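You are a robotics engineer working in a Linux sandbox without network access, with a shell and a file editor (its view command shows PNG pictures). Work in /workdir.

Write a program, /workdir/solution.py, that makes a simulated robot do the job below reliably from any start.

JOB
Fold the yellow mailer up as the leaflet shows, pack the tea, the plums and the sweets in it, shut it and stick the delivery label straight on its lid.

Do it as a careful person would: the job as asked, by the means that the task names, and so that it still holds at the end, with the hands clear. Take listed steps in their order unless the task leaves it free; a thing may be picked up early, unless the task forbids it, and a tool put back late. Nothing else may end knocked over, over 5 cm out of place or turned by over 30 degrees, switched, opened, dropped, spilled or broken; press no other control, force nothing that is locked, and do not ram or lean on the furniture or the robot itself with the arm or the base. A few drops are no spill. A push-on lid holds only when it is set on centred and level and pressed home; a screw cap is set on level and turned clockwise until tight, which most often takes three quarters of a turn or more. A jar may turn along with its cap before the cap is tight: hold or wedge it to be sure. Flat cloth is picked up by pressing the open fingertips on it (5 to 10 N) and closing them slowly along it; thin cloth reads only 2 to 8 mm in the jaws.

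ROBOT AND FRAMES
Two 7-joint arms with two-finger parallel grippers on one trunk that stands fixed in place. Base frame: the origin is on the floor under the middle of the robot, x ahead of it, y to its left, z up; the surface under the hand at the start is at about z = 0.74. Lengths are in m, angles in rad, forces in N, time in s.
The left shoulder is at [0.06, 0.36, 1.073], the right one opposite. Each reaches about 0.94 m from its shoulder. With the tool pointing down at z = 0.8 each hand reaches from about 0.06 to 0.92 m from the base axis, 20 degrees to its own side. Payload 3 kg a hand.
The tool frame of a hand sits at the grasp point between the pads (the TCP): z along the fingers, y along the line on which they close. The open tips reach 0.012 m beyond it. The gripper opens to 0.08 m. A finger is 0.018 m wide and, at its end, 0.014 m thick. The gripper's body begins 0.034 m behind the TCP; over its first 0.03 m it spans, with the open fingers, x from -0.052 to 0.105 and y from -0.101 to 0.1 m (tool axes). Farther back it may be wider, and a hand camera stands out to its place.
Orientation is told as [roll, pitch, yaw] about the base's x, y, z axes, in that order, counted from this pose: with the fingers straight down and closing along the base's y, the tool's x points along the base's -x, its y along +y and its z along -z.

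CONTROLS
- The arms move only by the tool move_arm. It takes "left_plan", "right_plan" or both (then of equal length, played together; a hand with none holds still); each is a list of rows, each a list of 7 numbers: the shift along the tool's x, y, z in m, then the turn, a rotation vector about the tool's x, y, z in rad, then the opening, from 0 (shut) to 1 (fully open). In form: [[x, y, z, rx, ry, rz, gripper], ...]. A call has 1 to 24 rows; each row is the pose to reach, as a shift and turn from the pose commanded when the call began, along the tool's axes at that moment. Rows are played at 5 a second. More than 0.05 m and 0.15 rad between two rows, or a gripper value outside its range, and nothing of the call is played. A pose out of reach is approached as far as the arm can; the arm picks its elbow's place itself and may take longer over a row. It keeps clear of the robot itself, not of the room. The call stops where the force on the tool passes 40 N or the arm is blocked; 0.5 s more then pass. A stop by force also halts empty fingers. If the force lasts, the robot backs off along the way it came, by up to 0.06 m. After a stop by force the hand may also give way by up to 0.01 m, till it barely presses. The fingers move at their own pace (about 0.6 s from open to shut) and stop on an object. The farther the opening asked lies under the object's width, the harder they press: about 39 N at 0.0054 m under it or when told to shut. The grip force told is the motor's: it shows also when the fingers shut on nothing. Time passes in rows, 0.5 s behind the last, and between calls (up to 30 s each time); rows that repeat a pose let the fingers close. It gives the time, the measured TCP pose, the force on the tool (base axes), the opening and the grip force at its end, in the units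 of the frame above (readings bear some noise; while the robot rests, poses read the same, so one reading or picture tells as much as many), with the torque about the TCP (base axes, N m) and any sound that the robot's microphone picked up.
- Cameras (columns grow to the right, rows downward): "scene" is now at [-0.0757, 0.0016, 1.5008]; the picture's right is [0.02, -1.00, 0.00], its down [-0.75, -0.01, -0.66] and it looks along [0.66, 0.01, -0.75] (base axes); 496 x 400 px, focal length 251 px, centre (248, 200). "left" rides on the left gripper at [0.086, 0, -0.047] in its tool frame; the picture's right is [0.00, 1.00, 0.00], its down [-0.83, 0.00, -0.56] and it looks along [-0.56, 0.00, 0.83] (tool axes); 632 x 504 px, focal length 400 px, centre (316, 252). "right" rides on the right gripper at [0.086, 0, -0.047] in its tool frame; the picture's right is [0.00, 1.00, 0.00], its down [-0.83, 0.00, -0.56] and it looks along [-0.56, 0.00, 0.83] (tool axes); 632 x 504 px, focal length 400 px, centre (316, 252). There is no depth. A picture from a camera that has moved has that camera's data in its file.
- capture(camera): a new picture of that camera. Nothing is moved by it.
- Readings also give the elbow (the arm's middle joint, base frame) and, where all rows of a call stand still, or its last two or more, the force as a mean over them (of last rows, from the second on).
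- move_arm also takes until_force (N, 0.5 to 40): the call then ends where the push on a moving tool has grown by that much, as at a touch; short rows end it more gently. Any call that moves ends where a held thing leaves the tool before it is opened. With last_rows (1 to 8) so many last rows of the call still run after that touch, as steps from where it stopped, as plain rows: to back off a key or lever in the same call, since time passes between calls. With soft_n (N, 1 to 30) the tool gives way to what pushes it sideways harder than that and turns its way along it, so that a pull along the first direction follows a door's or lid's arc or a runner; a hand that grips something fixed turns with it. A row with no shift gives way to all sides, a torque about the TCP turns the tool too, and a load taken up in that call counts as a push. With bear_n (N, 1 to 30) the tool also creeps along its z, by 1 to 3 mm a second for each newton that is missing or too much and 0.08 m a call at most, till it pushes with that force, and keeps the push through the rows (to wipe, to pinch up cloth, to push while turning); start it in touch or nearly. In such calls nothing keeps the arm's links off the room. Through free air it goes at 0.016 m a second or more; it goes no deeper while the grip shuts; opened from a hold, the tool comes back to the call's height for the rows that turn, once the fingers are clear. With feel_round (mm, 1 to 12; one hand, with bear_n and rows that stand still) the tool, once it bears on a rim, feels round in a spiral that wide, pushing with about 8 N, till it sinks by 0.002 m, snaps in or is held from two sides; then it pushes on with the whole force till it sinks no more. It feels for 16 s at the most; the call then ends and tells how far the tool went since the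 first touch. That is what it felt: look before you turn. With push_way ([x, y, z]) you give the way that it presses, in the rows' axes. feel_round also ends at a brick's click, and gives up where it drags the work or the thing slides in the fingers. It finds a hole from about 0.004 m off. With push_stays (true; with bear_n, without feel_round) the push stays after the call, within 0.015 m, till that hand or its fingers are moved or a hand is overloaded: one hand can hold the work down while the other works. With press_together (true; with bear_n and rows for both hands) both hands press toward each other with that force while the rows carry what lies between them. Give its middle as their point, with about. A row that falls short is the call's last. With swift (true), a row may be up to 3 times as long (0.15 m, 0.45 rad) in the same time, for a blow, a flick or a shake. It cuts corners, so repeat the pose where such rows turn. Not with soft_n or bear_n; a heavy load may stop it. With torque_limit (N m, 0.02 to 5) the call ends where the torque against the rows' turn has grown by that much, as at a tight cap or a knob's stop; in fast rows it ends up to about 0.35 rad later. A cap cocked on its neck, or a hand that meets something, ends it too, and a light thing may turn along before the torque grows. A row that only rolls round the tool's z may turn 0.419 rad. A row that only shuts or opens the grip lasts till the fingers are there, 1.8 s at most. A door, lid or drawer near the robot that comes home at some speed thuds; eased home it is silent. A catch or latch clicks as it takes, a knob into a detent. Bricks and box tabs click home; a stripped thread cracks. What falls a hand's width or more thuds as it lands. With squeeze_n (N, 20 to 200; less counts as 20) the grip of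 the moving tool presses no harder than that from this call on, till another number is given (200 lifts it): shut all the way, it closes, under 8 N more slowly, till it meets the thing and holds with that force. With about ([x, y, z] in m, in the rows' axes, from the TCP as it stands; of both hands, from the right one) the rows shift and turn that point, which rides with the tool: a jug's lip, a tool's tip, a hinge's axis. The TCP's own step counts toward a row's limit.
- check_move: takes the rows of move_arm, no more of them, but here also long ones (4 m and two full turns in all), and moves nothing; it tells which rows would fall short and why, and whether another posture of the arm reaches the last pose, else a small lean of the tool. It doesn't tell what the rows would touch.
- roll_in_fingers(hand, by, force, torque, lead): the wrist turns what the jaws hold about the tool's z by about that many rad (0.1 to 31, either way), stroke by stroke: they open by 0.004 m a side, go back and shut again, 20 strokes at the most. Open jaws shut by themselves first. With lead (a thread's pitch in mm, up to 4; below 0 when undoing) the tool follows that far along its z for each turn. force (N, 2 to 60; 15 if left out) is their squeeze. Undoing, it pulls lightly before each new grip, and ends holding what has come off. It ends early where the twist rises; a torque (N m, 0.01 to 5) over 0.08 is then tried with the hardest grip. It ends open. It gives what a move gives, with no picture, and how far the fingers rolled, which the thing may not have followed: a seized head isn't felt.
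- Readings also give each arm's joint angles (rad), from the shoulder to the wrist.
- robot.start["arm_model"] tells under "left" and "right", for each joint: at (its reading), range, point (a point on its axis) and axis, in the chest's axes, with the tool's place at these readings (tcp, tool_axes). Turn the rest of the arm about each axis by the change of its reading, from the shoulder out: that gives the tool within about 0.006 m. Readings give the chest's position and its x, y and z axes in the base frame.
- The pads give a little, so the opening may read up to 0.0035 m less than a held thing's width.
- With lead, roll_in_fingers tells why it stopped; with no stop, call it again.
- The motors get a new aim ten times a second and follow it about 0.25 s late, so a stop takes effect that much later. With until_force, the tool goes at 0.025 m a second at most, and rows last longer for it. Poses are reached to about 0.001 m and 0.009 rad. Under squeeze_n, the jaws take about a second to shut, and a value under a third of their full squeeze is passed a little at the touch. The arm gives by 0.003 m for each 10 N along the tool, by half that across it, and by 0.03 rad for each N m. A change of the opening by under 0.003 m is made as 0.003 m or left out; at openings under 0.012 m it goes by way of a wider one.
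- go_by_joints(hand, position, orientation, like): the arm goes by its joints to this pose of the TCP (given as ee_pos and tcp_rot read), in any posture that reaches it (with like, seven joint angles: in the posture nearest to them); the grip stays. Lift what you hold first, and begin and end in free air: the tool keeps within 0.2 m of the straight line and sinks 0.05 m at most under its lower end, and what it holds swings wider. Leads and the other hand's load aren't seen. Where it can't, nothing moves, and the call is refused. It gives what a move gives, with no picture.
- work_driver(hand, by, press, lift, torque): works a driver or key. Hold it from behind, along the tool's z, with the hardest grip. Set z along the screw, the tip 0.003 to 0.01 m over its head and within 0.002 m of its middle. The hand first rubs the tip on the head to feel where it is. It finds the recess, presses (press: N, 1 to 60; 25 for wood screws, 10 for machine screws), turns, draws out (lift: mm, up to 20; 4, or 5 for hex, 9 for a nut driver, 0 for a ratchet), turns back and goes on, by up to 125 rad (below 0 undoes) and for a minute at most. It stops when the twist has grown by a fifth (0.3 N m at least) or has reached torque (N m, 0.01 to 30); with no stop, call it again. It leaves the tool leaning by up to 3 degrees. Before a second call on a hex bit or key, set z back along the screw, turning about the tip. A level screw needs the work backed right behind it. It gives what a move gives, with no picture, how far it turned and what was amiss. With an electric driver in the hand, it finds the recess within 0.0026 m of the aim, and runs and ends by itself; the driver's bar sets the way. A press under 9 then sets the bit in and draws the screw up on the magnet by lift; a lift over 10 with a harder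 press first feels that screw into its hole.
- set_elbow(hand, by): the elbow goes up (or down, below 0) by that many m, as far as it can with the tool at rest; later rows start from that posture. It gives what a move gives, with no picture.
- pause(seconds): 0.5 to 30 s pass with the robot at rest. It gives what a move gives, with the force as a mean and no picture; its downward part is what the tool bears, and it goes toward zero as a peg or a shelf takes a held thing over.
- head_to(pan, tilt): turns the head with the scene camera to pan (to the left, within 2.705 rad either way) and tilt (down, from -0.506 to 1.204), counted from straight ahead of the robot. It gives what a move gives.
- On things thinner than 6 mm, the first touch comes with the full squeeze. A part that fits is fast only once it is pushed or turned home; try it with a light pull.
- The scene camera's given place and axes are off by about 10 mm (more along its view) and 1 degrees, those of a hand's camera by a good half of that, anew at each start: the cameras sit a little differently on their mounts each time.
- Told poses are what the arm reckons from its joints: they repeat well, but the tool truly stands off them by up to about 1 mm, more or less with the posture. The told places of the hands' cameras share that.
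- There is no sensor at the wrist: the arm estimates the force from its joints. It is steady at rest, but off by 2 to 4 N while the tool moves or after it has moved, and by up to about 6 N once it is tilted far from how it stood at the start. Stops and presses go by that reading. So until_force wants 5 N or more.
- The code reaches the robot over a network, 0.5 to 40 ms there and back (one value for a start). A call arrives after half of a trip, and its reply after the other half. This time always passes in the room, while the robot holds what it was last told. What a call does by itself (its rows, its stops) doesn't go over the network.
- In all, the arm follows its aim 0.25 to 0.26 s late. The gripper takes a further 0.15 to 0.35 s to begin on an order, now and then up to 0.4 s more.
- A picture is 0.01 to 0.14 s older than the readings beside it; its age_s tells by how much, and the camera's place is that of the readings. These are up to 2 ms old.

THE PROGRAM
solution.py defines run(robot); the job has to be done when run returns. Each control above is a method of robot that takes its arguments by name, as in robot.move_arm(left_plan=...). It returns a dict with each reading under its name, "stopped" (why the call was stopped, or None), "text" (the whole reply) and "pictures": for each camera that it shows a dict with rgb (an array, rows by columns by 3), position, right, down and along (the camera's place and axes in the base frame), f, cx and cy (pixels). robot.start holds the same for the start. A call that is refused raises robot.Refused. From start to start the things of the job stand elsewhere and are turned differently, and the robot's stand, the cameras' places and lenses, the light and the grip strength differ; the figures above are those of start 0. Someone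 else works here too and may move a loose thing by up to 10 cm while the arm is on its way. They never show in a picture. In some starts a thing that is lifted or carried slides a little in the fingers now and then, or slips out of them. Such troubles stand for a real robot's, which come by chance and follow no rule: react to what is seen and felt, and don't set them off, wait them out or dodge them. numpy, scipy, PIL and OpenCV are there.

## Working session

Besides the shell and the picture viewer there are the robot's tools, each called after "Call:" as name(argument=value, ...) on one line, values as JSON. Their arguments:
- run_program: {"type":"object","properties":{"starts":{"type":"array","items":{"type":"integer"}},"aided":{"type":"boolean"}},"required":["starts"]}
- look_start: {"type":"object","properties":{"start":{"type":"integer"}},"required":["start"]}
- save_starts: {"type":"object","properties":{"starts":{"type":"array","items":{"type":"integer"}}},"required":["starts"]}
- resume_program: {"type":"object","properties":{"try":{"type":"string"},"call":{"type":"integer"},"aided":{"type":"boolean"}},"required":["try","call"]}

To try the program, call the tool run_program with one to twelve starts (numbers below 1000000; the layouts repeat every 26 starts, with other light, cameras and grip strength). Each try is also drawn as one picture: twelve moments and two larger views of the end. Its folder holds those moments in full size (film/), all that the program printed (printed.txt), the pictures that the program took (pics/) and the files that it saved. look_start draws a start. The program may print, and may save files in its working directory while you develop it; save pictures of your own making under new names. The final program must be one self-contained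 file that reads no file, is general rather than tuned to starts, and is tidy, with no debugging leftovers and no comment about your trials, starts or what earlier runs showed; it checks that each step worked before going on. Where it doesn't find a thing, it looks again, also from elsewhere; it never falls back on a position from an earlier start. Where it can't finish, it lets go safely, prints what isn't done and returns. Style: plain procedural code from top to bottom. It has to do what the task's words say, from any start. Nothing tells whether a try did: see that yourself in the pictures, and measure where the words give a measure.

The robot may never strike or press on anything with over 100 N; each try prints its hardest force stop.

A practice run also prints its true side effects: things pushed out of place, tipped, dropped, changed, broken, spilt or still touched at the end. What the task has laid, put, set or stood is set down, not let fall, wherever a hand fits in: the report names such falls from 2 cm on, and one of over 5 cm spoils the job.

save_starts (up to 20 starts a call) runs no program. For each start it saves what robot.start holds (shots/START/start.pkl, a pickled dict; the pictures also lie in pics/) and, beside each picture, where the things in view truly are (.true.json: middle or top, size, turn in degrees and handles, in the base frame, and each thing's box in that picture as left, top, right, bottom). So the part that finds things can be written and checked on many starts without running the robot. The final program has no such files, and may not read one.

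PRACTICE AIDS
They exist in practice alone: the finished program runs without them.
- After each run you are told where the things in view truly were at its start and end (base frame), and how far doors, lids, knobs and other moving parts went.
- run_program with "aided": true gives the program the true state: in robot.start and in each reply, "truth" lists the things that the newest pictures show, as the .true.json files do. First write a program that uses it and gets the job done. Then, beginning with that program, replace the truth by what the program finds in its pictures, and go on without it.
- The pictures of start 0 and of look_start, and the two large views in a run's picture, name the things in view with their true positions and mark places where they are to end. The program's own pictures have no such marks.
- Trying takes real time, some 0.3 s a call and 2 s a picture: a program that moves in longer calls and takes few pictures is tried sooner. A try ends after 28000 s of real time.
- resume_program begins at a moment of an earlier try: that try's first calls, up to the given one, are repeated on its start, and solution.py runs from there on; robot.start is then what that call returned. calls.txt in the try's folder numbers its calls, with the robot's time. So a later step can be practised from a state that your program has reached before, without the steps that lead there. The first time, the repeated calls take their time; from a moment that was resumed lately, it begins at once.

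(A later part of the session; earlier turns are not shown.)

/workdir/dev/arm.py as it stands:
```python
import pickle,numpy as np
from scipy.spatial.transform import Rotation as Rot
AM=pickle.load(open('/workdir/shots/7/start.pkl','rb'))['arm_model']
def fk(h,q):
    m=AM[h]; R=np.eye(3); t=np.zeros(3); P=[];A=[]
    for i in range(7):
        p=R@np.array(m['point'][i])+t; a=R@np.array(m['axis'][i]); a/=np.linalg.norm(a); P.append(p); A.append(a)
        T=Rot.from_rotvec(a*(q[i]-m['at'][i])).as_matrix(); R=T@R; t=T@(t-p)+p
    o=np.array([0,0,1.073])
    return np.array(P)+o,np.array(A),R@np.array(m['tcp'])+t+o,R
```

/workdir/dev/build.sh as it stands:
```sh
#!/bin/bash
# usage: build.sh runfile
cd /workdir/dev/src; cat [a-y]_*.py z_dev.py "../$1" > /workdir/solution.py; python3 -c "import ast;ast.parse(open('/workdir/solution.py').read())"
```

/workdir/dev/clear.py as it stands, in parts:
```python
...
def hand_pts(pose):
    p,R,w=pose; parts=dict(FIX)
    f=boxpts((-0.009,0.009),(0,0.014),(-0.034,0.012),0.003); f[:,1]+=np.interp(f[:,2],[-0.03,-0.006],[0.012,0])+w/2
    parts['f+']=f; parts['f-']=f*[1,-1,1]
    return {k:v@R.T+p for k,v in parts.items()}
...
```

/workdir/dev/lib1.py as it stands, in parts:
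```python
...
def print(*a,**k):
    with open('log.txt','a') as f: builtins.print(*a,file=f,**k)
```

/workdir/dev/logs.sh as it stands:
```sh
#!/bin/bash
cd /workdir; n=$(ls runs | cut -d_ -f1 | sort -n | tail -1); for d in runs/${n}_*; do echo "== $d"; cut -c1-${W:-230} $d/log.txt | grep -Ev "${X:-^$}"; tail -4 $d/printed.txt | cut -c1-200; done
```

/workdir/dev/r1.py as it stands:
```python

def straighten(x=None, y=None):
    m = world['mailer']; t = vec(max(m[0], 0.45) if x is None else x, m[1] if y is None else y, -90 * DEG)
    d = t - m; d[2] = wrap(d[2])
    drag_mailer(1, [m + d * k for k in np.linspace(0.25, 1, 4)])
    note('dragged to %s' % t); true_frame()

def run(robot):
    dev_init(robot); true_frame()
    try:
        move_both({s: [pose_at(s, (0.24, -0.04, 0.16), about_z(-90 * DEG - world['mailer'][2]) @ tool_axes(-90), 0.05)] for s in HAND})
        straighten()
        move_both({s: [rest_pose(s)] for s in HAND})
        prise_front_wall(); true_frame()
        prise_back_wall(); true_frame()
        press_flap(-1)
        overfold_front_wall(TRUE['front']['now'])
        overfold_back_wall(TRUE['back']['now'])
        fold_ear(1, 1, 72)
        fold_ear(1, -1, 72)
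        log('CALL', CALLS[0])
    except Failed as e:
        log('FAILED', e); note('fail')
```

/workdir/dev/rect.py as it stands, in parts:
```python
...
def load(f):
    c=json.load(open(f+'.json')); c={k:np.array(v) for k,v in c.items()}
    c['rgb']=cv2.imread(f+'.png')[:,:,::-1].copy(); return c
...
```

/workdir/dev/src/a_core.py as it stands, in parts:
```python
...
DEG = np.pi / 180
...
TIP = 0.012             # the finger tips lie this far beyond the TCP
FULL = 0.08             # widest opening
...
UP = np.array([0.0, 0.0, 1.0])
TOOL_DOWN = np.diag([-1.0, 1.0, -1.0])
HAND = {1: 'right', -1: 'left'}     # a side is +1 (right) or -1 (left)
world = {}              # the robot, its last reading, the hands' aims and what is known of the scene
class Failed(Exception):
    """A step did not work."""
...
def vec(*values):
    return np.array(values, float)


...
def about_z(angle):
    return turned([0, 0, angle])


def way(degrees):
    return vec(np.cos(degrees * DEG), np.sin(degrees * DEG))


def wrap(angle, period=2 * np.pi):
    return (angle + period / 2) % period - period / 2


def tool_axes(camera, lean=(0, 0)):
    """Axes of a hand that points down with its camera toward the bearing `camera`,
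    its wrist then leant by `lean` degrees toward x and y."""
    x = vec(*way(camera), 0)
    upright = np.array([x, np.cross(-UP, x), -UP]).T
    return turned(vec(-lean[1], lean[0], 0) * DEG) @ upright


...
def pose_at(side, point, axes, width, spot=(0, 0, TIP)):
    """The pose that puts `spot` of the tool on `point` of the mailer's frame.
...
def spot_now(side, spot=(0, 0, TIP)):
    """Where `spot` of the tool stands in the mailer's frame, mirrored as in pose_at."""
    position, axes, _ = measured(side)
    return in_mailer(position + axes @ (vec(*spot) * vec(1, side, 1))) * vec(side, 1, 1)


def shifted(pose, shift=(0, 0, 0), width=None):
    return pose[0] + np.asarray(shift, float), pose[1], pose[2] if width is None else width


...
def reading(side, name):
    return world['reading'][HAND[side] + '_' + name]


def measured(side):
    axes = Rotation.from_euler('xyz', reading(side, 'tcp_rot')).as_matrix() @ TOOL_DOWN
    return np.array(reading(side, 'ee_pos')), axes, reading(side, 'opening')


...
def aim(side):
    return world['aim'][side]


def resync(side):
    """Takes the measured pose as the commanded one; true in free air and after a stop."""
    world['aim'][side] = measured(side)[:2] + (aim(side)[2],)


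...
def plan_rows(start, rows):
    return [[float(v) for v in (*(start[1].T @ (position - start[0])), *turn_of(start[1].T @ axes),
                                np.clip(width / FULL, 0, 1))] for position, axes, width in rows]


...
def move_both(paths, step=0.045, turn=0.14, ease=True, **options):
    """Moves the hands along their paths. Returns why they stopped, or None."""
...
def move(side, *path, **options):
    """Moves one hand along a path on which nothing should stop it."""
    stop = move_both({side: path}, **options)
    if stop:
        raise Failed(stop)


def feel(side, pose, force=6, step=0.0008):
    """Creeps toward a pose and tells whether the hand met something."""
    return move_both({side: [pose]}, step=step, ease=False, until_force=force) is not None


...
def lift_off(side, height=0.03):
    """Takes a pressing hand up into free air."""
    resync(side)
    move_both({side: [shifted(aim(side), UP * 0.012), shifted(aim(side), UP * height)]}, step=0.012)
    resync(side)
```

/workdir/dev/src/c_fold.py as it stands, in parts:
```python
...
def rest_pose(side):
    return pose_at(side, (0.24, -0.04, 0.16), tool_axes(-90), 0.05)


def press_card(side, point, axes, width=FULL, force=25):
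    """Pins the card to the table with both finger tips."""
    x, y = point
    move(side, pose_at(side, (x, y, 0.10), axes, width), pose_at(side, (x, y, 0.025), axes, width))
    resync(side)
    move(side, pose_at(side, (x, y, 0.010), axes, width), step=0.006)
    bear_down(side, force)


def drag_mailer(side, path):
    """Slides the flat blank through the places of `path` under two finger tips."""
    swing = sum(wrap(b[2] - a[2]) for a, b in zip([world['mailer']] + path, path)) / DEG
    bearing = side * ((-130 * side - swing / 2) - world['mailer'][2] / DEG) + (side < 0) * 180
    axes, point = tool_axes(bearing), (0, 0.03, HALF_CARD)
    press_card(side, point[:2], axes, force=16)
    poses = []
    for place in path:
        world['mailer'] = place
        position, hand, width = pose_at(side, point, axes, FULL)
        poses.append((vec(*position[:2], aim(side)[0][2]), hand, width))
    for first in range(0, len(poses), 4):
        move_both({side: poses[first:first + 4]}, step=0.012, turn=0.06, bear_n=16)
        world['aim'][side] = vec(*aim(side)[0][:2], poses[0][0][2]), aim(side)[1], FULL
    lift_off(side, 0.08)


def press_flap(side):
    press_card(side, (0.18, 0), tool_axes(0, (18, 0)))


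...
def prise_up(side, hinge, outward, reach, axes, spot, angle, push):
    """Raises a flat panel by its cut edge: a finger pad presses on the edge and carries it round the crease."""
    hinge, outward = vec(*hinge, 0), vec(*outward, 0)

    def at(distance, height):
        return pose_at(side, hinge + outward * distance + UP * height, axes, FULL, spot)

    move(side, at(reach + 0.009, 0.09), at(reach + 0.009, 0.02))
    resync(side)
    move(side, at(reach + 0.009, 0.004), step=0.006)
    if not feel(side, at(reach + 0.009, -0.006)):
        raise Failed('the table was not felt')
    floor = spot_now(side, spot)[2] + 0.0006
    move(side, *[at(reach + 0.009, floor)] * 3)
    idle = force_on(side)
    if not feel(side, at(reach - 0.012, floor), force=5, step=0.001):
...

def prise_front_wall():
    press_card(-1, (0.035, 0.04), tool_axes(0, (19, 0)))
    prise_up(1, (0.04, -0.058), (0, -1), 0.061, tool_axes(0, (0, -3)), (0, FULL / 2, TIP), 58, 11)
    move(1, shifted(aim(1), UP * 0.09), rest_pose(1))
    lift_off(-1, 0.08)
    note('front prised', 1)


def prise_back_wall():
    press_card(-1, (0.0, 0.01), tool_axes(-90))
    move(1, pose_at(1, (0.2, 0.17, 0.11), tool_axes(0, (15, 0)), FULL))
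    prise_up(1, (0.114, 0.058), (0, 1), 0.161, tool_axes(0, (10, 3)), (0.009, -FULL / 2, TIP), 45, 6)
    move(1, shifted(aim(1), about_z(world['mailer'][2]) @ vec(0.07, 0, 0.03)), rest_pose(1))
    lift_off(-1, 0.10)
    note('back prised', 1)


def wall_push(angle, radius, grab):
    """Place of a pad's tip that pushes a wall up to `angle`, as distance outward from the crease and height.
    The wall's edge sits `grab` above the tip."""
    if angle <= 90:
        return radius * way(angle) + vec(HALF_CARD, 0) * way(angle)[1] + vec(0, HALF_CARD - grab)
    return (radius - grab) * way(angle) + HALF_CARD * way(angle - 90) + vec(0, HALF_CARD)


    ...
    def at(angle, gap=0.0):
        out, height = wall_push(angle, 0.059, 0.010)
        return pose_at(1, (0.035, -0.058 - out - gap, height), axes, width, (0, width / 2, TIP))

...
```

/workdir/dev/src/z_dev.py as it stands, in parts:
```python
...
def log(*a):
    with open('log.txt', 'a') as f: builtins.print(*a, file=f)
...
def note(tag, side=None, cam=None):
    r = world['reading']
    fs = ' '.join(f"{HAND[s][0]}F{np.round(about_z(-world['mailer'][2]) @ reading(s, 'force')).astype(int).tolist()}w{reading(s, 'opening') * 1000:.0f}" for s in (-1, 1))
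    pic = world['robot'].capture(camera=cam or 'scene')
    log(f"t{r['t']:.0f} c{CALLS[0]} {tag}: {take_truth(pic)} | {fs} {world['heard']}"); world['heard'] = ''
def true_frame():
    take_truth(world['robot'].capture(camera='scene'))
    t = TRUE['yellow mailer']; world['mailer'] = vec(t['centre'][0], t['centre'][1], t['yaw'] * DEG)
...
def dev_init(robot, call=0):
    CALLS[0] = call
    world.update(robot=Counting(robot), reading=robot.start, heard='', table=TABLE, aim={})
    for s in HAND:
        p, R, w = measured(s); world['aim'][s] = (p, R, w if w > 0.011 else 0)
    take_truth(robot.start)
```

```bash
cd /workdir; cat > /tmp/p.py <<'E'
import sys,pickle,re; sys.path.insert(0,'/workdir/dev')
from arm import *
from clear import *
np.set_printoptions(precision=3,suppress=True,linewidth=200)
D,_=pickle.load(open('runs/032_start7/probe.pkl','rb'))
def seg(a,b): return np.linspace(a,b,25)
def parts(h,r):
    P,A,tcp,R=fk(h,r[h+'_joint angles']); z=R@np.array([0,0,-1.])
    T=Rotation.from_euler('xyz',r[h+'_tcp_rot']).as_matrix()@TOOL_DOWN
    H=hand_pts((tcp,T,0.08)); H.pop('wrist')
    return {'fore':seg(P[3],P[4]),'l6':seg(P[4],tcp-0.207*z),'l7':seg(tcp-0.207*z,tcp-0.1*z),'H':np.vstack(list(H.values())),'body':H['body'],'cam':H['cam'],'f':np.vstack([H['f+'],H['f-']])}
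names=[('fore','H'),('l6','H'),('l7','H'),('H','H'),('body','body'),('cam','H'),('f','H'),('l7','l7')]
print(names)
for r in D:
    a,b=parts('left',r),parts('right',r)
    d=lambda u,v:cKDTree(u).query(v)[0].min()
    tag='HIT ' if r['stopped'] else 'meet' if 'meet' in r['text'] else 'free'
    print(tag,np.array([min(d(a[u],b[v]),d(a[v],b[u])) for u,v in names]),re.findall(r'short by [\d.]+ m and [\d.]+',r['text'])[:1])
E
python3 /tmp/p.py
```

```text
[('fore', 'H'), ('l6', 'H'), ('l7', 'H'), ('H', 'H'), ('body', 'body'), ('cam', 'H'), ('f', 'H'), ('l7', 'l7')]
meet [0.105 0.106 0.046 0.    0.016 0.073 0.043 0.145] ['short by 0.012 m and 0.0']
HIT  [0.184 0.139 0.061 0.001 0.026 0.086 0.036 0.165] []
meet [0.085 0.054 0.044 0.001 0.011 0.023 0.028 0.146] ['short by 0.009 m and 0.0']
meet [0.101 0.101 0.104 0.003 0.078 0.003 0.026 0.173] ['short by 0.004 m and 0.0']
meet [0.154 0.121 0.054 0.    0.    0.048 0.004 0.148] ['short by 0.014 m and 0.0']
HIT  [0.158 0.083 0.055 0.001 0.024 0.001 0.023 0.156] []
HIT  [0.17  0.1   0.059 0.    0.021 0.082 0.031 0.168] []
meet [0.145 0.09  0.066 0.001 0.001 0.053 0.001 0.187] ['short by 0.013 m and 0.0']
free [0.118 0.118 0.105 0.036 0.037 0.122 0.036 0.211] []
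meet [0.112 0.112 0.107 0.04  0.04  0.126 0.058 0.219] ['short by 0.006 m and 0.0']
meet [0.109 0.109 0.096 0.035 0.051 0.118 0.045 0.192] ['short by 0.01 m and 0.0']
meet [0.11  0.11  0.093 0.03  0.053 0.116 0.045 0.183] ['short by 0.01 m and 0.0']
free [0.157 0.126 0.088 0.034 0.054 0.114 0.047 0.185] []
free [0.089 0.093 0.131 0.062 0.067 0.149 0.079 0.233] []
free [0.052 0.052 0.095 0.001 0.001 0.102 0.005 0.178] []
free [0.124 0.124 0.083 0.013 0.03  0.104 0.038 0.168] []
meet [0.13  0.106 0.089 0.028 0.028 0.11  0.046 0.191] ['short by 0.012 m and 0.0']
free [0.157 0.076 0.049 0.    0.    0.065 0.001 0.163] []
meet [0.179 0.126 0.084 0.001 0.001 0.042 0.022 0.16 ] ['short by 0.006 m and 0.0']
HIT  [0.121 0.096 0.039 0.    0.    0.061 0.014 0.145] ['short by 0.007 m and 0.0']
meet [0.135 0.131 0.094 0.039 0.054 0.119 0.074 0.2  ] ['short by 0.013 m and 0.0']
meet [0.15  0.112 0.037 0.    0.021 0.06  0.023 0.089] ['short by 0.012 m and 0.0']
free [0.163 0.106 0.036 0.    0.    0.    0.012 0.135] []
meet [0.179 0.131 0.062 0.001 0.05  0.086 0.047 0.118] ['short by 0.012 m and 0.0']
```

```bash
cd /workdir; cat > /tmp/p.py <<'E'
import sys,pickle,re,itertools; sys.path.insert(0,'/workdir/dev')
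from arm import *
from clear import *
np.set_printoptions(precision=3,suppress=True,linewidth=200)
D,_=pickle.load(open('runs/032_start7/probe.pkl','rb'))
def seg(a,b): return np.linspace(a,b,25)
def parts(h,r):
    P,A,tcp,R=fk(h,r[h+'_joint angles']); z=R@np.array([0,0,-1.])
    T=Rotation.from_euler('xyz',r[h+'_tcp_rot']).as_matrix()@TOOL_DOWN
    H=hand_pts((tcp,T,0.08)); H.pop('wrist')
    o={'fore':seg(P[3],P[4]),'W':P[4][None],'l6':seg(P[4],tcp-0.207*z),'l7':seg(tcp-0.207*z,tcp-0.1*z),'H':np.vstack(list(H.values())),'body':H['body'],'cam':H['cam'],'block':H['block'],'WF':seg(P[4],tcp-0.1*z),'WT':seg(P[4],tcp)}
    for d in (0,0.05,0.1,0.15,0.2): o['z%.2f'%d]=(tcp-d*z)[None]
    for d in (0.06,0.1,0.15):
        for sg in (1,-1): o['y%d_%.2f'%(sg,d)]=(tcp-d*z+T[:,1]*0.07*sg)[None]
    return o
PP=[(parts('left',r),parts('right',r),'meet' in r['text']) for r in D]
M=np.array([p[2] for p in PP]); res=[]
for u,v in itertools.product(PP[0][0],PP[0][1]):
    d=np.array([cKDTree(a[u]).query(b[v])[0].min() for a,b,_ in PP])
    thr=d[~M].min(); res.append(((d[M]<thr).sum(),u,v,round(thr,3),np.sort(d[M])[:8]))
for r in sorted(res,key=lambda r:-r[0])[:8]: print(r)
print(M.sum())
for r in D: print('meet' in r['text'], np.array(r['right_joint angles']), np.array(r['right_ee_pos'])-r['left_ee_pos'],np.array(r['right_tcp_rot']),r['left_force'])
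E
python3 /tmp/p.py
```

```text
(np.int64(7), 'cam', 'y1_0.15', np.float64(0.159), array([0.106, 0.116, 0.134, 0.135, 0.14 , 0.142, 0.158, 0.169]))
(np.int64(6), 'cam', 'l6', np.float64(0.207), array([0.166, 0.179, 0.189, 0.195, 0.197, 0.204, 0.22 , 0.222]))
(np.int64(6), 'cam', 'z0.20', np.float64(0.203), array([0.161, 0.173, 0.184, 0.189, 0.198, 0.2  , 0.215, 0.217]))
(np.int64(6), 'cam', 'y1_0.10', np.float64(0.13), array([0.064, 0.099, 0.109, 0.111, 0.119, 0.126, 0.136, 0.153]))
(np.int64(5), 'cam', 'l7', np.float64(0.152), array([0.104, 0.115, 0.117, 0.139, 0.143, 0.17 , 0.178, 0.181]))
(np.int64(5), 'cam', 'WF', np.float64(0.152), array([0.104, 0.115, 0.117, 0.139, 0.143, 0.17 , 0.175, 0.182]))
(np.int64(5), 'cam', 'z0.10', np.float64(0.152), array([0.104, 0.115, 0.117, 0.139, 0.143, 0.17 , 0.178, 0.182]))
(np.int64(5), 'block', 'l6', np.float64(0.175), array([0.131, 0.131, 0.138, 0.147, 0.16 , 0.208, 0.211, 0.212]))
14
True [-0.41   1.26   1.443  1.597 -1.3    1.237 -0.417] [ 0.16  -0.014 -0.002] [-0.119 -0.169  1.583] [-3.5, 1.9, -1.1]
False [-0.956  1.126  1.688  2.269 -1.016  1.285 -0.278] [-0.034 -0.141  0.03 ] [ 0.108 -0.119  1.536] [0.6, 1.2, -1.5]
True [-1.049  0.693  1.773  2.368 -0.71   0.979  1.173] [-0.066 -0.108  0.058] [0.127 0.016 0.003] [-0.3, 0.1, -1.0]
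True [-1.023  0.571  1.808  2.525 -0.724  0.857  1.328] [-0.136 -0.092  0.012] [ 0.052 -0.011 -0.004] [-1.1, -0.5, 0.0]
True [-0.866  1.033  1.677  2.327 -1.     1.194 -0.112] [-0.082 -0.104  0.025] [ 0.083 -0.098  1.496] [-1.0, 24.3, -3.4]
False [-0.546  0.965  1.349  1.777 -0.693  1.171  0.869] [ 0.078 -0.082  0.035] [0.255 0.164 0.12 ] [-1.6, -1.1, -1.0]
False [-0.73   1.129  1.484  2.07  -1.011  1.251 -0.36 ] [-0.001 -0.137 -0.016] [ 0.169 -0.1    1.564] [0.9, 0.9, -0.4]
True [-0.674  0.714  1.438  1.937 -0.613  1.178  0.991] [ 0.031 -0.133  0.086] [0.103 0.105 0.005] [-3.2, 32.5, -6.0]
False [-0.714  0.763  1.73   2.374 -0.881  1.014  0.   ] [-0.169 -0.05   0.05 ] [-0.014 -0.096  1.564] [-1.0, -1.7, -1.4]
True [-1.101  0.503  1.862  2.398 -0.469  0.871  1.072] [-0.1   -0.116  0.072] [0.145 0.033 0.01 ] [-0.3, -1.8, -1.1]
True [-0.716  0.848  1.721  2.269 -0.801  1.145 -0.117] [-0.139 -0.061  0.07 ] [ 0.091 -0.089  1.562] [-0.6, -1.9, -1.7]
True [-0.709  0.897  1.698  2.246 -0.838  1.147 -0.131] [-0.123 -0.061  0.068] [ 0.098 -0.119  1.562] [-0.7, -0.8, -1.4]
False [-0.201  1.082  1.368  1.314 -0.939  1.567 -0.527] [ 0.118 -0.05   0.077] [ 0.119 -0.012  1.573] [-0.5, -0.3, -2.7]
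False [-1.094  0.283  2.086  2.478 -0.403  0.735  1.288] [-0.19  -0.05   0.049] [ 0.08  -0.075 -0.005] [0.5, -1.2, -1.5]
False [-0.789  0.356  1.66   2.365 -0.499  0.702  1.215] [-0.116 -0.05   0.049] [ 0.148 -0.075 -0.007] [1.5, 1.5, -2.2]
False [-0.644  0.97   1.602  2.264 -0.883  1.093 -0.099] [-0.135 -0.051  0.028] [ 0.164 -0.139  1.553] [0.0, 0.7, -1.5]
True [-1.03   0.899  1.913  2.56  -0.874  1.115 -0.073] [-0.171 -0.084  0.041] [ 0.036 -0.073  1.574] [-2.0, 0.3, -0.3]
False [-0.323  1.56   1.806  1.414 -1.391  1.679 -0.506] [ 0.141 -0.021  0.042] [ 0.117 -0.211  1.618] [-3.7, 24.1, -0.1]
True [-0.634  1.377  1.504  1.848 -1.414  1.23   1.208] [ 0.12  -0.083 -0.037] [ 0.208 -0.091 -0.016] [-4.8, 35.9, 5.1]
True [-0.922  1.262  1.651  2.393 -1.398  1.199  1.508] [-0.049 -0.107 -0.004] [ 0.192 -0.108 -0.032] [-1.2, 1.4, -0.7]
True [-0.85   0.635  1.751  2.548 -0.869  0.888  1.555] [-0.183 -0.063 -0.009] [ 0.028 -0.035 -0.002] [-1.0, 0.8, -0.5]
True [-0.668  1.098  1.529  2.051 -1.281  1.223 -0.211] [ 0.042 -0.074  0.004] [-0.136 -0.071  1.572] [-2.9, 2.6, -1.4]
False [-0.384  1.368  1.628  1.553 -1.328  1.492  1.14 ] [ 0.126 -0.025  0.036] [ 0.141 -0.021  0.04 ] [-2.2, 14.5, -1.0]
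True [-0.744  1.384  1.6    2.136 -1.417  1.286 -0.171] [ 0.011 -0.087 -0.017] [-0.057 -0.202  1.569] [-2.7, 37.0, 3.6]
```

```bash
cd /workdir/dev; cat > r2.py <<'E'

def run(robot):
    dev_init(robot); true_frame()
    move_both({s: [rest_pose(s)] for s in HAND})
    for w, lean, depth in [(0, (0, 35), 0.003), (0, (0, -35), 0.003), (0, (25, 0), 0.003), (0, (0, 0), 0.0015), (0, (0, 0), 0.005)]:
        axes = tool_axes(-90, lean)
        sp = (-0.009 * np.sign(lean[1]), -0.014 * np.sign(lean[0]), TIP)
        if lean[1] < 0: axes = tool_axes(-90, (0, -17))
        move(1, pose_at(1, (0, 0, 0.05), axes, w, sp), pose_at(1, (0, 0, 0.012), axes, w, sp)); resync(1)
        feel(1, pose_at(1, (0, 0, -0.004), axes, w, sp)); move_both({1: [shifted(aim(1), -UP * depth)]}, step=0.001)
        out = []
        for d in [(0.04, 0, 0), (-0.04, 0, 0), (0, -0.04, 0), (0, 0.04, 0)]:
            m0, p0 = world['mailer'], measured(1)[0]
            move_both({1: [shifted(aim(1), d)]}, step=0.006, ease=False); f = reading(1, 'force'); p1 = measured(1)[0]
            true_frame(); out.append('%.0f%% (%.0f,%.0f)' % (100 * np.linalg.norm((world['mailer'] - m0)[:2]) / np.linalg.norm(p1 - p0), np.hypot(*f[:2]), f[2]))
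        log(lean, depth, *out)
        lift_off(1, 0.05)
    world['mailer'] = vec(0.5, 0.0, -90 * DEG)
    for cam, lean, rcam in [(-90, (0, 0), -90), (0, (0, 0), 0), (0, (19, 0), 0)]:
        move_both({1: [pose_at(1, (0.25, 0, 0.1), tool_axes(rcam), FULL)]}); resync(1)
        move_both({-1: [pose_at(-1, (0.0, 0, 0.06), tool_axes(cam, lean), FULL)]}); resync(-1)
        for z in (0.06, 0.14):
            row = []
            for y in np.arange(-0.24, 0.25, 0.04):
                a, b = [pose_at(1, (x, y, z), tool_axes(rcam), FULL) for x in (0.25, -0.1)]
                t = robot.check_move(right_plan=plan_rows(aim(1), [a, b]))['text']
                m = re.search(r'row 2: ([^;]*); short by ([\d.]+)', t)
                row.append('%4.0f%s' % (float(m.group(2)) * 1000 - 100, ' ' if 'meet' in m.group(1) else '*') if m else '   . ')
            log(cam, lean, z, ''.join(row))
E
./build.sh r2.py
```

```text
(no output)
```

Call:
run_program(starts=[7], aided=true)

```text
start 7: the program ran to its end; ended at 93 s after 146 calls; force stops 1, the hardest at 40 N; side effects: none; picture: runs/033_start7/film.png
truly, at the start (base frame, m): yellow mailer middle [0.483, -0.07, 0.741], turned -92.0 degrees; tea middle [0.6, 0.191, 0.752], turned 150.0 degrees; yellow mailer inside top [0.487, -0.07, 0.743], turned -92.0 degrees; plums middle [0.604, 0.305, 0.751], turned 93.0 degrees; sweets middle [0.434, 0.243, 0.749], turned 127.0 degrees; delivery label middle [0.54, -0.504, 0.815], turned -68.0 degrees; yellow mailer right lid wing middle [0.654, -0.186, 0.741], turned to 0.0 degrees (shut 90.0, open 0.0); yellow mailer right back ear middle [0.565, -0.193, 0.741], turned to 0.0 degrees (shut 90.0, open 0.0); yellow mailer lid middle [0.657,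 -0.076, 0.741], turned to -0.0 degrees (shut 90.0, open 0.0); yellow mailer back wall middle [0.571, -0.073, 0.741], turned to -0.0 degrees (shut 90.0, open 0.0); yellow mailer right outer wall middle [0.478, -0.199, 0.741], turned to -0.0 degrees (shut 90.0, open 0.0); yellow mailer tuck flap middle [0.74, -0.08, 0.741], turned to -0.0 degrees (shut 90.0, open 0.0); yellow mailer right inner wall middle [0.475, -0.266, 0.741], turned to 0.0 degrees (shut 90.0, open 0.0); yellow mailer left inner wall middle [0.491, 0.126, 0.741], turned to 0.0 degrees (shut 90.0, open 0.0); yellow mailer left lid wing middle [0.662, 0.033, 0.741], turned to 0.0 degrees (shut 90.0, open 0.0); yellow mailer left wall top middle [0.489, 0.093, 0.741], turned to 0.0 degrees (shut 90.0, open 0.0)
truly, at the end (base frame, m): yellow mailer middle [0.492, -0.079, 0.742], turned -91.0 degrees; tea middle [0.6, 0.191, 0.752], turned 150.0 degrees; yellow mailer inside top [0.496, -0.079, 0.743], turned -91.0 degrees; plums middle [0.604, 0.305, 0.751], turned 93.0 degrees; sweets middle [0.434, 0.243, 0.749], turned 127.0 degrees; delivery label middle [0.54, -0.504, 0.815], turned -68.0 degrees; yellow mailer left outer wall middle [0.494, 0.05, 0.742], turned to 0.0 degrees (shut 90.0, open 0.0); yellow mailer left wall top middle [0.495, 0.084, 0.742], turned to 0.0 degrees (shut 90.0, open 0.0); yellow mailer right wall top middle [0.489, -0.242, 0.742], turned to 0.0 degrees (shut 90.0, open 0.0); yellow mailer left back ear middle [0.581, 0.04, 0.742], turned to 0.0 degrees (shut 90.0, open 0.0); yellow mailer right inner wall middle [0.488, -0.275, 0.742], turned to -0.0 degrees (shut 90.0, open 0.0); yellow mailer right outer wall middle [0.489, -0.208, 0.742], turned to 0.0 degrees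 (shut 90.0, open 0.0); yellow mailer left front ear middle [0.407, 0.043, 0.742], turned to 0.0 degrees (shut 90.0, open 0.0); yellow mailer left inner wall middle [0.495, 0.117, 0.742], turned to 0.0 degrees (shut 90.0, open 0.0); yellow mailer back wall middle [0.58, -0.081, 0.741], turned to -0.0 degrees (shut 90.0, open 0.0); yellow mailer right back ear middle [0.576, -0.201, 0.742], turned to 0.0 degrees (shut 90.0, open 0.0)
truly, parts that move: yellow mailer right lid wing turns from 90 (shut) to 0 (open) degrees: 0 at the start, 0 to 0 on the way, 0 at the end; yellow mailer right back ear turns from 90 (shut) to 0 (open) degrees: 0 at the start, 0 to 0 on the way, 0 at the end; yellow mailer lid turns from 90 (shut) to 0 (open) degrees: -0 at the start, -0 to -0 on the way, 0 at the end; yellow mailer back wall turns from 90 (shut) to 0 (open) degrees: -0 at the start, -0 to -0 on the way, -0 at the end; yellow mailer right outer wall turns from 90 (shut) to 0 (open) degrees: -0 at the start, -0 to -0 on the way, 0 at the end; yellow mailer tuck flap turns from 90 (shut) to 0 (open) degrees: -0 at the start, -0 to -0 on the way, -0 at the end; yellow mailer right inner wall turns from 90 (shut) to 0 (open) degrees: 0 at the start, 0 to 0 on the way, -0 at the end; yellow mailer left inner wall turns from 90 (shut) to 0 (open) degrees: 0 at the start, 0 to 0 on the way, 0 at the end
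```

```bash
cd /workdir; W=130 X='TEXT|other arm' dev/logs.sh
```

```text
== runs/033_start7
(0, 35) 0.003 56% (5,8) 61% (6,4) 81% (5,8) 83% (5,7)
(0, -35) 0.003 73% (4,5) 84% (4,5) 87% (3,8) 74% (7,8)
(25, 0) 0.003 82% (3,6) 86% (5,5) 93% (5,9) 95% (4,9)
(0, 0) 0.0015 57% (4,6) 85% (4,6) 90% (4,7) 57% (6,7)
   STOP 54 stopped in row 7 (right hand): the force on the tool passed its limit at 40 N (the readings are from after the stop); t
(0, 0) 0.005 84% (1,2) 5% (2,-1) 5% (2,-1) 5% (2,1)
-90 (0, 0) 0.06    .   38   76   89   85   91  106   86   53   53   53   20  -34 
-90 (0, 0) 0.14    .   38  124  145  131  137  152  138   64   64   42    .  -63 
0 (0, 0) 0.06    .   12   57   68   61   83   93   83   53   53   53   20  -34 
0 (0, 0) 0.14    .   55   61   68   80   94  101   94   72   62   42    .  -60 
0 (19, 0) 0.06    .  -23   12   23   16   29   38   29  -14  -23  -25  -56  -64 
0 (19, 0) 0.14    .   12   18   24   16   38   45   37   11    1  -62    .  -75*
```

```bash
cd /workdir/dev; cat > r2.py <<'E'

def run(robot):
    import pickle
    dev_init(robot); true_frame(); data = []
    for frame in [(0.5, 0.0, -90), (0.528, -0.043, -103), (0.46, 0.12, -90)]:
        world['mailer'] = vec(*frame) * vec(1, 1, DEG)
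        move_both({s: [pose_at(s, (0.25, 0, 0.15), tool_axes(0), FULL)] for s in HAND})
        move_both({-1: [pose_at(-1, (0.0, 0, 0.06), tool_axes(0, (19, 0)), FULL)]}); resync(-1); resync(1)
        for z, lean in [(0.06, 0), (0.15, 0), (0.06, 12), (0.15, 12)]:
            a, b = [pose_at(1, (x, -0.116, z), tool_axes(0, (lean, -3)), FULL) for x in (0.22, 0.055)]
            move_both({1: [a]}); resync(1)
            t = robot.check_move(right_plan=plan_rows(aim(1), [b]))['text']
            move_both({1: [b]}, step=0.012, ease=False); r = world['reading']; resync(1)
            data.append({k: v for k, v in r.items() if k != 'pictures'})
            log(frame, z, lean, 'X', spot_now(1)[0].round(3), t[:20], np.array(r['right_joint angles']), np.array(r['left_joint angles']))
            move_both({1: [a]}); resync(1)
    pickle.dump((data, 0), open('probe.pkl', 'wb'))
E
./build.sh r2.py
```

```text
(no output)
```

Call:
run_program(starts=[7], aided=true)

```text
start 7: the program ran to its end; ended at 89 s after 55 calls; force stops 0; side effects: none; picture: runs/034_start7/film.png
truly, at the start (base frame, m): yellow mailer middle [0.483, -0.07, 0.741], turned -92.0 degrees; tea middle [0.6, 0.191, 0.752], turned 150.0 degrees; yellow mailer inside top [0.487, -0.07, 0.743], turned -92.0 degrees; plums middle [0.604, 0.305, 0.751], turned 93.0 degrees; sweets middle [0.434, 0.243, 0.749], turned 127.0 degrees; delivery label middle [0.54, -0.504, 0.815], turned -68.0 degrees; yellow mailer right lid wing middle [0.654, -0.186, 0.741], turned to 0.0 degrees (shut 90.0, open 0.0); yellow mailer right back ear middle [0.565, -0.193, 0.741], turned to 0.0 degrees (shut 90.0, open 0.0); yellow mailer lid middle [0.657, -0.076, 0.741], turned to -0.0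 degrees (shut 90.0, open 0.0); yellow mailer back wall middle [0.571, -0.073, 0.741], turned to -0.0 degrees (shut 90.0, open 0.0); yellow mailer right outer wall middle [0.478, -0.199, 0.741], turned to -0.0 degrees (shut 90.0, open 0.0); yellow mailer tuck flap middle [0.74, -0.08, 0.741], turned to -0.0 degrees (shut 90.0, open 0.0); yellow mailer right inner wall middle [0.475, -0.266, 0.741], turned to 0.0 degrees (shut 90.0, open 0.0); yellow mailer left inner wall middle [0.491, 0.126, 0.741], turned to 0.0 degrees (shut 90.0, open 0.0); yellow mailer left lid wing middle [0.662, 0.033, 0.741], turned to 0.0 degrees (shut 90.0, open 0.0); yellow mailer left wall top middle [0.489, 0.093, 0.741], turned to 0.0 degrees (shut 90.0, open 0.0)
truly, at the end (base frame, m): yellow mailer middle [0.483, -0.07, 0.741], turned -92.0 degrees; tea middle [0.6, 0.191, 0.752], turned 150.0 degrees; yellow mailer inside top [0.487, -0.07, 0.743], turned -92.0 degrees; plums middle [0.604, 0.305, 0.751], turned 93.0 degrees; sweets middle [0.434, 0.243, 0.749], turned 127.0 degrees; yellow mailer left inner wall middle [0.491, 0.126, 0.741], turned to 0.0 degrees (shut 90.0, open 0.0); yellow mailer left wall top middle [0.489, 0.093, 0.741], turned to 0.0 degrees (shut 90.0, open 0.0); yellow mailer left outer wall middle [0.488, 0.059, 0.741], turned to -0.0 degrees (shut 90.0, open 0.0); yellow mailer left front ear middle [0.401, 0.054, 0.741], turned to -0.0 degrees (shut 90.0, open 0.0); yellow mailer left back ear middle [0.574, 0.047, 0.741], turned to 0.0 degrees (shut 90.0, open 0.0); yellow mailer front wall middle [0.395, -0.066, 0.741], turned to 0.0 degrees (shut 90.0, open 0.0); yellow mailer right front ear middle [0.392, -0.187, 0.741], turned to -0.0 degrees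 (shut 90.0, open 0.0); yellow mailer left lid wing middle [0.662, 0.033, 0.741], turned to 0.0 degrees (shut 90.0, open 0.0); yellow mailer back wall middle [0.571, -0.073, 0.741], turned to -0.0 degrees (shut 90.0, open 0.0); yellow mailer right inner wall middle [0.475, -0.266, 0.741], turned to 0.0 degrees (shut 90.0, open 0.0); yellow mailer lid middle [0.657, -0.076, 0.741], turned to -0.0 degrees (shut 90.0, open 0.0)
truly, parts that move: yellow mailer right lid wing turns from 90 (shut) to 0 (open) degrees: 0 at the start, 0 to 0 on the way, 0 at the end; yellow mailer right back ear turns from 90 (shut) to 0 (open) degrees: 0 at the start, 0 to 0 on the way, 0 at the end; yellow mailer lid turns from 90 (shut) to 0 (open) degrees: -0 at the start, -0 to -0 on the way, -0 at the end; yellow mailer back wall turns from 90 (shut) to 0 (open) degrees: -0 at the start, -0 to -0 on the way, -0 at the end; yellow mailer right outer wall turns from 90 (shut) to 0 (open) degrees: -0 at the start, -0 to -0 on the way, -0 at the end; yellow mailer tuck flap turns from 90 (shut) to 0 (open) degrees: -0 at the start, -0 to -0 on the way, -0 at the end; yellow mailer right inner wall turns from 90 (shut) to 0 (open) degrees: 0 at the start, 0 to 0 on the way, 0 at the end; yellow mailer left inner wall turns from 90 (shut) to 0 (open) degrees: 0 at the start, 0 to 0 on the way, 0 at the end
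```

```bash
cd /workdir; W=200 dev/logs.sh
```

```text
== runs/034_start7
   TEXT 5 right hand out of reach, approached as far as the arm can: row 13 (row 13: the arm would meet the other arm; short by 0.015 m and 0.0 rad)
(0.5, 0.0, -90) 0.06 0 X 0.082 right hand would fal [ 0.463  0.227  0.199  2.646 -0.332  0.244 -0.599] [ 0.284  0.497  0.38   2.262  0.401  0.241 -1.346]
   TEXT 8 right hand out of reach, approached as far as the arm can: row 12 (row 12: the arm would meet the other arm; short by 0.004 m and 0.0 rad)
(0.5, 0.0, -90) 0.15 0 X 0.084 right hand would fal [ 0.291 -0.072  0.429  2.672 -0.017  0.494 -0.84 ] [ 0.284  0.497  0.38   2.262  0.401  0.241 -1.346]
(0.5, 0.0, -90) 0.06 12 X 0.055 every row is in reac [ 0.759  0.262  0.087  2.618  0.787  0.11  -1.508] [ 0.284  0.497  0.38   2.262  0.4    0.241 -1.346]
   TEXT 14 right hand out of reach, approached as far as the arm can: row 14 (row 14: the arm would meet the other arm; short by 0.006 m and 0.0 rad)
(0.5, 0.0, -90) 0.15 12 X 0.061 right hand would fal [ 0.372 -0.051  0.394  2.7    0.415  0.333 -1.19 ] [ 0.283  0.496  0.382  2.264  0.4    0.241 -1.346]
   TEXT 19 right hand out of reach, approached as far as the arm can: row 12 (row 12: the arm would meet the other arm; short by 0.009 m and 0.0 rad)
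(0.528, -0.043, -103) 0.06 0 X 0.087 right hand would fal [ 0.293  0.225  0.302  2.646 -0.421  0.265 -0.347] [ 0.325  0.6    0.353  2.049  0.276  0.41  -1.436]
   TEXT 22 right hand out of reach, approached as far as the arm can: row 12 (row 12: the arm would meet the other arm; short by 0.012 m and 0.0 rad)
(0.528, -0.043, -103) 0.15 0 X 0.091 right hand would fal [ 0.171 -0.087  0.499  2.684  0.007  0.501 -0.684] [ 0.326  0.6    0.353  2.049  0.276  0.41  -1.436]
(0.528, -0.043, -103) 0.06 12 X 0.055 every row is in reac [ 0.857  0.272 -0.037  2.608  0.85   0.091 -1.361] [ 0.326  0.6    0.353  2.049  0.274  0.41  -1.436]
   TEXT 28 right hand out of reach, approached as far as the arm can: row 14 (row 14: the arm would meet the other arm; short by 0.012 m and 0.0 rad)
(0.528, -0.043, -103) 0.15 12 X 0.067 right hand would fal [ 0.312 -0.065  0.403  2.724  0.372  0.293 -0.974] [ 0.325  0.6    0.353  2.049  0.274  0.41  -1.435]
   TEXT 33 right hand out of reach, approached as far as the arm can: row 11 (row 11: the arm would meet the other arm; short by 0.009 m and 0.0 rad)
(0.46, 0.12, -90) 0.06 0 X 0.099 right hand would fal [ 0.545  0.33   0.335  2.473 -0.433  0.358 -0.305] [ 0.143  0.314  0.401  2.529  0.826  0.227 -1.85 ]
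   TEXT 36 right hand out of reach, approached as far as the arm can: row 10 (row 10: the arm would meet the other arm; short by 0.012 m and 0.0 rad)
(0.46, 0.12, -90) 0.15 0 X 0.114 right hand would fal [ 0.365  0.04   0.548  2.543 -0.134  0.531 -0.536] [ 0.143  0.316  0.401  2.527  0.826  0.227 -1.85 ]
(0.46, 0.12, -90) 0.06 12 X 0.056 every row is in reac [ 0.918  0.361  0.091  2.47   0.342  0.115 -0.908] [ 0.143  0.316  0.401  2.529  0.826  0.227 -1.85 ]
   TEXT 42 right hand out of reach, approached as far as the arm can: row 12 (row 12: the arm would meet the other arm; short by 0.007 m and 0.0 rad)
(0.46, 0.12, -90) 0.15 12 X 0.086 right hand would fal [ 0.038  0.084  0.888  2.585  0.072  0.305 -0.723] [ 0.143  0.316  0.401  2.529  0.826  0.227 -1.85 ]
```

```bash
cd /workdir; cat > /tmp/p.py <<'E'
import sys,pickle,re,itertools; sys.path.insert(0,'/workdir/dev')
from arm import *
from clear import *
np.set_printoptions(precision=3,suppress=True,linewidth=200)
D,_=pickle.load(open('runs/034_start7/probe.pkl','rb'))
D2,_=pickle.load(open('runs/032_start7/probe.pkl','rb'))
D+=[D2[i] for i in (3,8,9,10,11,12,13,15,16,20)]
def seg(a,b): return np.linspace(a,b,25)
def parts(h,r):
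    P,A,tcp,R=fk(h,r[h+'_joint angles']); z=R@np.array([0,0,-1.])
    T=Rotation.from_euler('xyz',r[h+'_tcp_rot']).as_matrix()@TOOL_DOWN
    H=hand_pts((tcp,T,0.08)); H.pop('wrist')
    o={'fore':seg(P[3],P[4]),'W':P[4][None],'l6':seg(P[4],tcp-0.207*z),'l7':seg(tcp-0.207*z,tcp-0.1*z),'H':np.vstack(list(H.values())),'body':H['body'],'cam':H['cam'],'block':H['block'],'WF':seg(P[4],tcp-0.1*z),'WT':seg(P[4],tcp)}
    for d in (0,0.05,0.1,0.15,0.2): o['z%.2f'%d]=(tcp-d*z)[None]
    return o
PP=[(parts('left',r),parts('right',r),'meet' in r['text']) for r in D]
M=np.array([p[2] for p in PP]); res=[]
dist=lambda u,v:cKDTree(u).query(v)[0].min()
for u,v in itertools.combinations_with_replacement(PP[0][0],2):
    d=np.array([min(dist(a[u],b[v]),dist(a[v],b[u])) for a,b,_ in PP])
    res.append((d[M].std(),u,v,d[M],d[~M]))
for r in sorted(res,key=lambda r:r[0])[:6]: print(r)
E
python3 /tmp/p.py
```

```text
(np.float64(0.008858713557854793), 'H', 'WF', array([0.087, 0.106, 0.095, 0.091, 0.111, 0.1  , 0.103, 0.113, 0.103, 0.081, 0.092, 0.096, 0.093, 0.087, 0.094]), array([0.083, 0.081, 0.084, 0.097, 0.088, 0.093, 0.083]))
(np.float64(0.011454570605630139), 'l6', 'body', array([0.135, 0.127, 0.124, 0.138, 0.133, 0.13 , 0.146, 0.132, 0.126, 0.101, 0.112, 0.125, 0.129, 0.106, 0.131]), array([0.144, 0.143, 0.132, 0.118, 0.126, 0.093, 0.132]))
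(np.float64(0.011602620059132712), 'z0.05', 'z0.10', array([0.169, 0.177, 0.168, 0.171, 0.18 , 0.173, 0.179, 0.198, 0.186, 0.175, 0.2  , 0.178, 0.167, 0.191, 0.203]), array([0.165, 0.163, 0.165, 0.199, 0.164, 0.219, 0.166]))
(np.float64(0.011613592586327728), 'l7', 'z0.05', array([0.169, 0.177, 0.168, 0.171, 0.18 , 0.173, 0.179, 0.198, 0.186, 0.175, 0.2  , 0.178, 0.167, 0.191, 0.203]), array([0.165, 0.163, 0.165, 0.199, 0.164, 0.219, 0.166]))
(np.float64(0.011764183474684725), 'body', 'WF', array([0.087, 0.106, 0.095, 0.091, 0.111, 0.1  , 0.103, 0.128, 0.114, 0.081, 0.092, 0.096, 0.093, 0.087, 0.094]), array([0.083, 0.081, 0.084, 0.097, 0.088, 0.093, 0.083]))
(np.float64(0.01176605407234546), 'H', 'z0.15', array([0.103, 0.112, 0.103, 0.107, 0.118, 0.109, 0.118, 0.142, 0.128, 0.111, 0.119, 0.114, 0.114, 0.089, 0.101]), array([0.107, 0.106, 0.109, 0.122, 0.102, 0.158, 0.111]))
```

```bash
cd /workdir/dev
python3 - <<'E'
s=open('src/c_fold.py').read()
a=s.index('def drag_mailer'); b=s.index('def press_flap')
s=s[:a]+'''def drag_mailer(goal):
    """Slides the flat blank toward `goal` under the finger tips of both hands."""
    start = world['mailer']
    change = vec(*(goal - start)[:2], wrap(goal[2] - start[2]))
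    line = way(-90 - (start[2] + change[2] / 2) / DEG)
    axes = {side: tool_axes(-90 * side, (8, -10 * side)) for side in HAND}

    def tips(side, part):
        place = start + change * part
        return vec(*place[:2], 0) + about_z(place[2]) @ vec(*(vec(0, 0.015) + side * 0.11 * line), 0)

    def above(side, height):
        return tips(side, 0) + UP * (world['table'] + TIP + height), axes[side], 0

    move_both({side: [above(side, 0.09), above(side, 0.02)] for side in HAND})
    for side in HAND:
        resync(side)
        move(side, above(side, 0.010), step=0.005)
        if not feel(side, above(side, -0.002)):
            raise Failed('the blank was not felt')
    low = {side: aim(side)[0] - UP * 0.0028 - tips(side, 0) for side in HAND}
    count = int(max(np.linalg.norm(tips(side, 1.15) - tips(side, 0)) for side in HAND) / 0.006) + 2
    move_both({side: [(low[side] + tips(side, part), axes[side], 0) for part in [0, 0, *np.linspace(0, 1.15, count)]]
               for side in HAND}, ease=False)
    move_both({side: [shifted(aim(side), UP * 0.01), shifted(aim(side), UP * 0.09)] for side in HAND})


'''+s[b:]
a=s.index('def prise_front_wall'); b=s.index('def wall_push')
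s=s[:a]+'''def prise_front_wall():
    press_card(-1, (0.06, 0.035), tool_axes(0, (19, 0)), 0.07)
    move(1, pose_at(1, (0.16, -0.09, 0.06), tool_axes(0, (10, 0)), FULL))
    prise_up(1, (0.065, -0.058), (0, -1), 0.061, tool_axes(0, (10, -3)), (0.009, FULL / 2, TIP), 58, 11)
    move(1, pose_at(1, (0.12, -0.1, 0.07), tool_axes(0, (10, 0)), FULL), pose_at(1, (0.2, -0.06, 0.1), tool_axes(0, (10, 0)), FULL))
    lift_off(-1, 0.03)
    note('front prised', 1)


def prise_back_wall():
    press_card(-1, (0.05, -0.015), tool_axes(0, (19, 0)), 0.056, hover=0.03)
    move(1, pose_at(1, (0.2, 0.17, 0.08), tool_axes(0, (15, 0)), FULL))
    prise_up(1, (0.114, 0.058), (0, 1), 0.161, tool_axes(0, (10, 3)), (0.009, -FULL / 2, TIP), 45, 6)
    move(1, shifted(aim(1), about_z(world['mailer'][2]) @ vec(0.07, 0, 0.03)), pose_at(1, (0.22, -0.06, 0.12), tool_axes(0, (10, 0)), FULL))
    lift_off(-1, 0.08)
    note('back prised', 1)


'''+s[b:]
s=s.replace("def press_card(side, point, axes, width=FULL, force=25):","def press_card(side, point, axes, width=FULL, force=25, hover=0.10):").replace("pose_at(side, (x, y, 0.10), axes, width), pose_at(side, (x, y, 0.025)","pose_at(side, (x, y, hover), axes, width), pose_at(side, (x, y, 0.025)")
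s=s.replace("at(reach + 0.009, 0.09), at(","at(reach + 0.009, 0.05), at(")
open('src/c_fold.py','w').write(s)
s=open('r1.py').read()
s=s.replace("""    d = t - m; d[2] = wrap(d[2])
    drag_mailer(1, [m + d * k for k in np.linspace(0.25, 1, 4)])
""","    drag_mailer(t)\n")
s=s.replace("tool_axes(-90), 0.05)]","tool_axes(0), 0)]").replace("        move_both({s: [rest_pose(s)] for s in HAND})\n","        move_both({s: [pose_at(s, (0.2, -0.04, 0.1), tool_axes(0, (10, 0)), FULL)] for s in HAND})\n")
open('r1.py','w').write(s)
E
./build.sh r1.py
```

```text
(no output)
```

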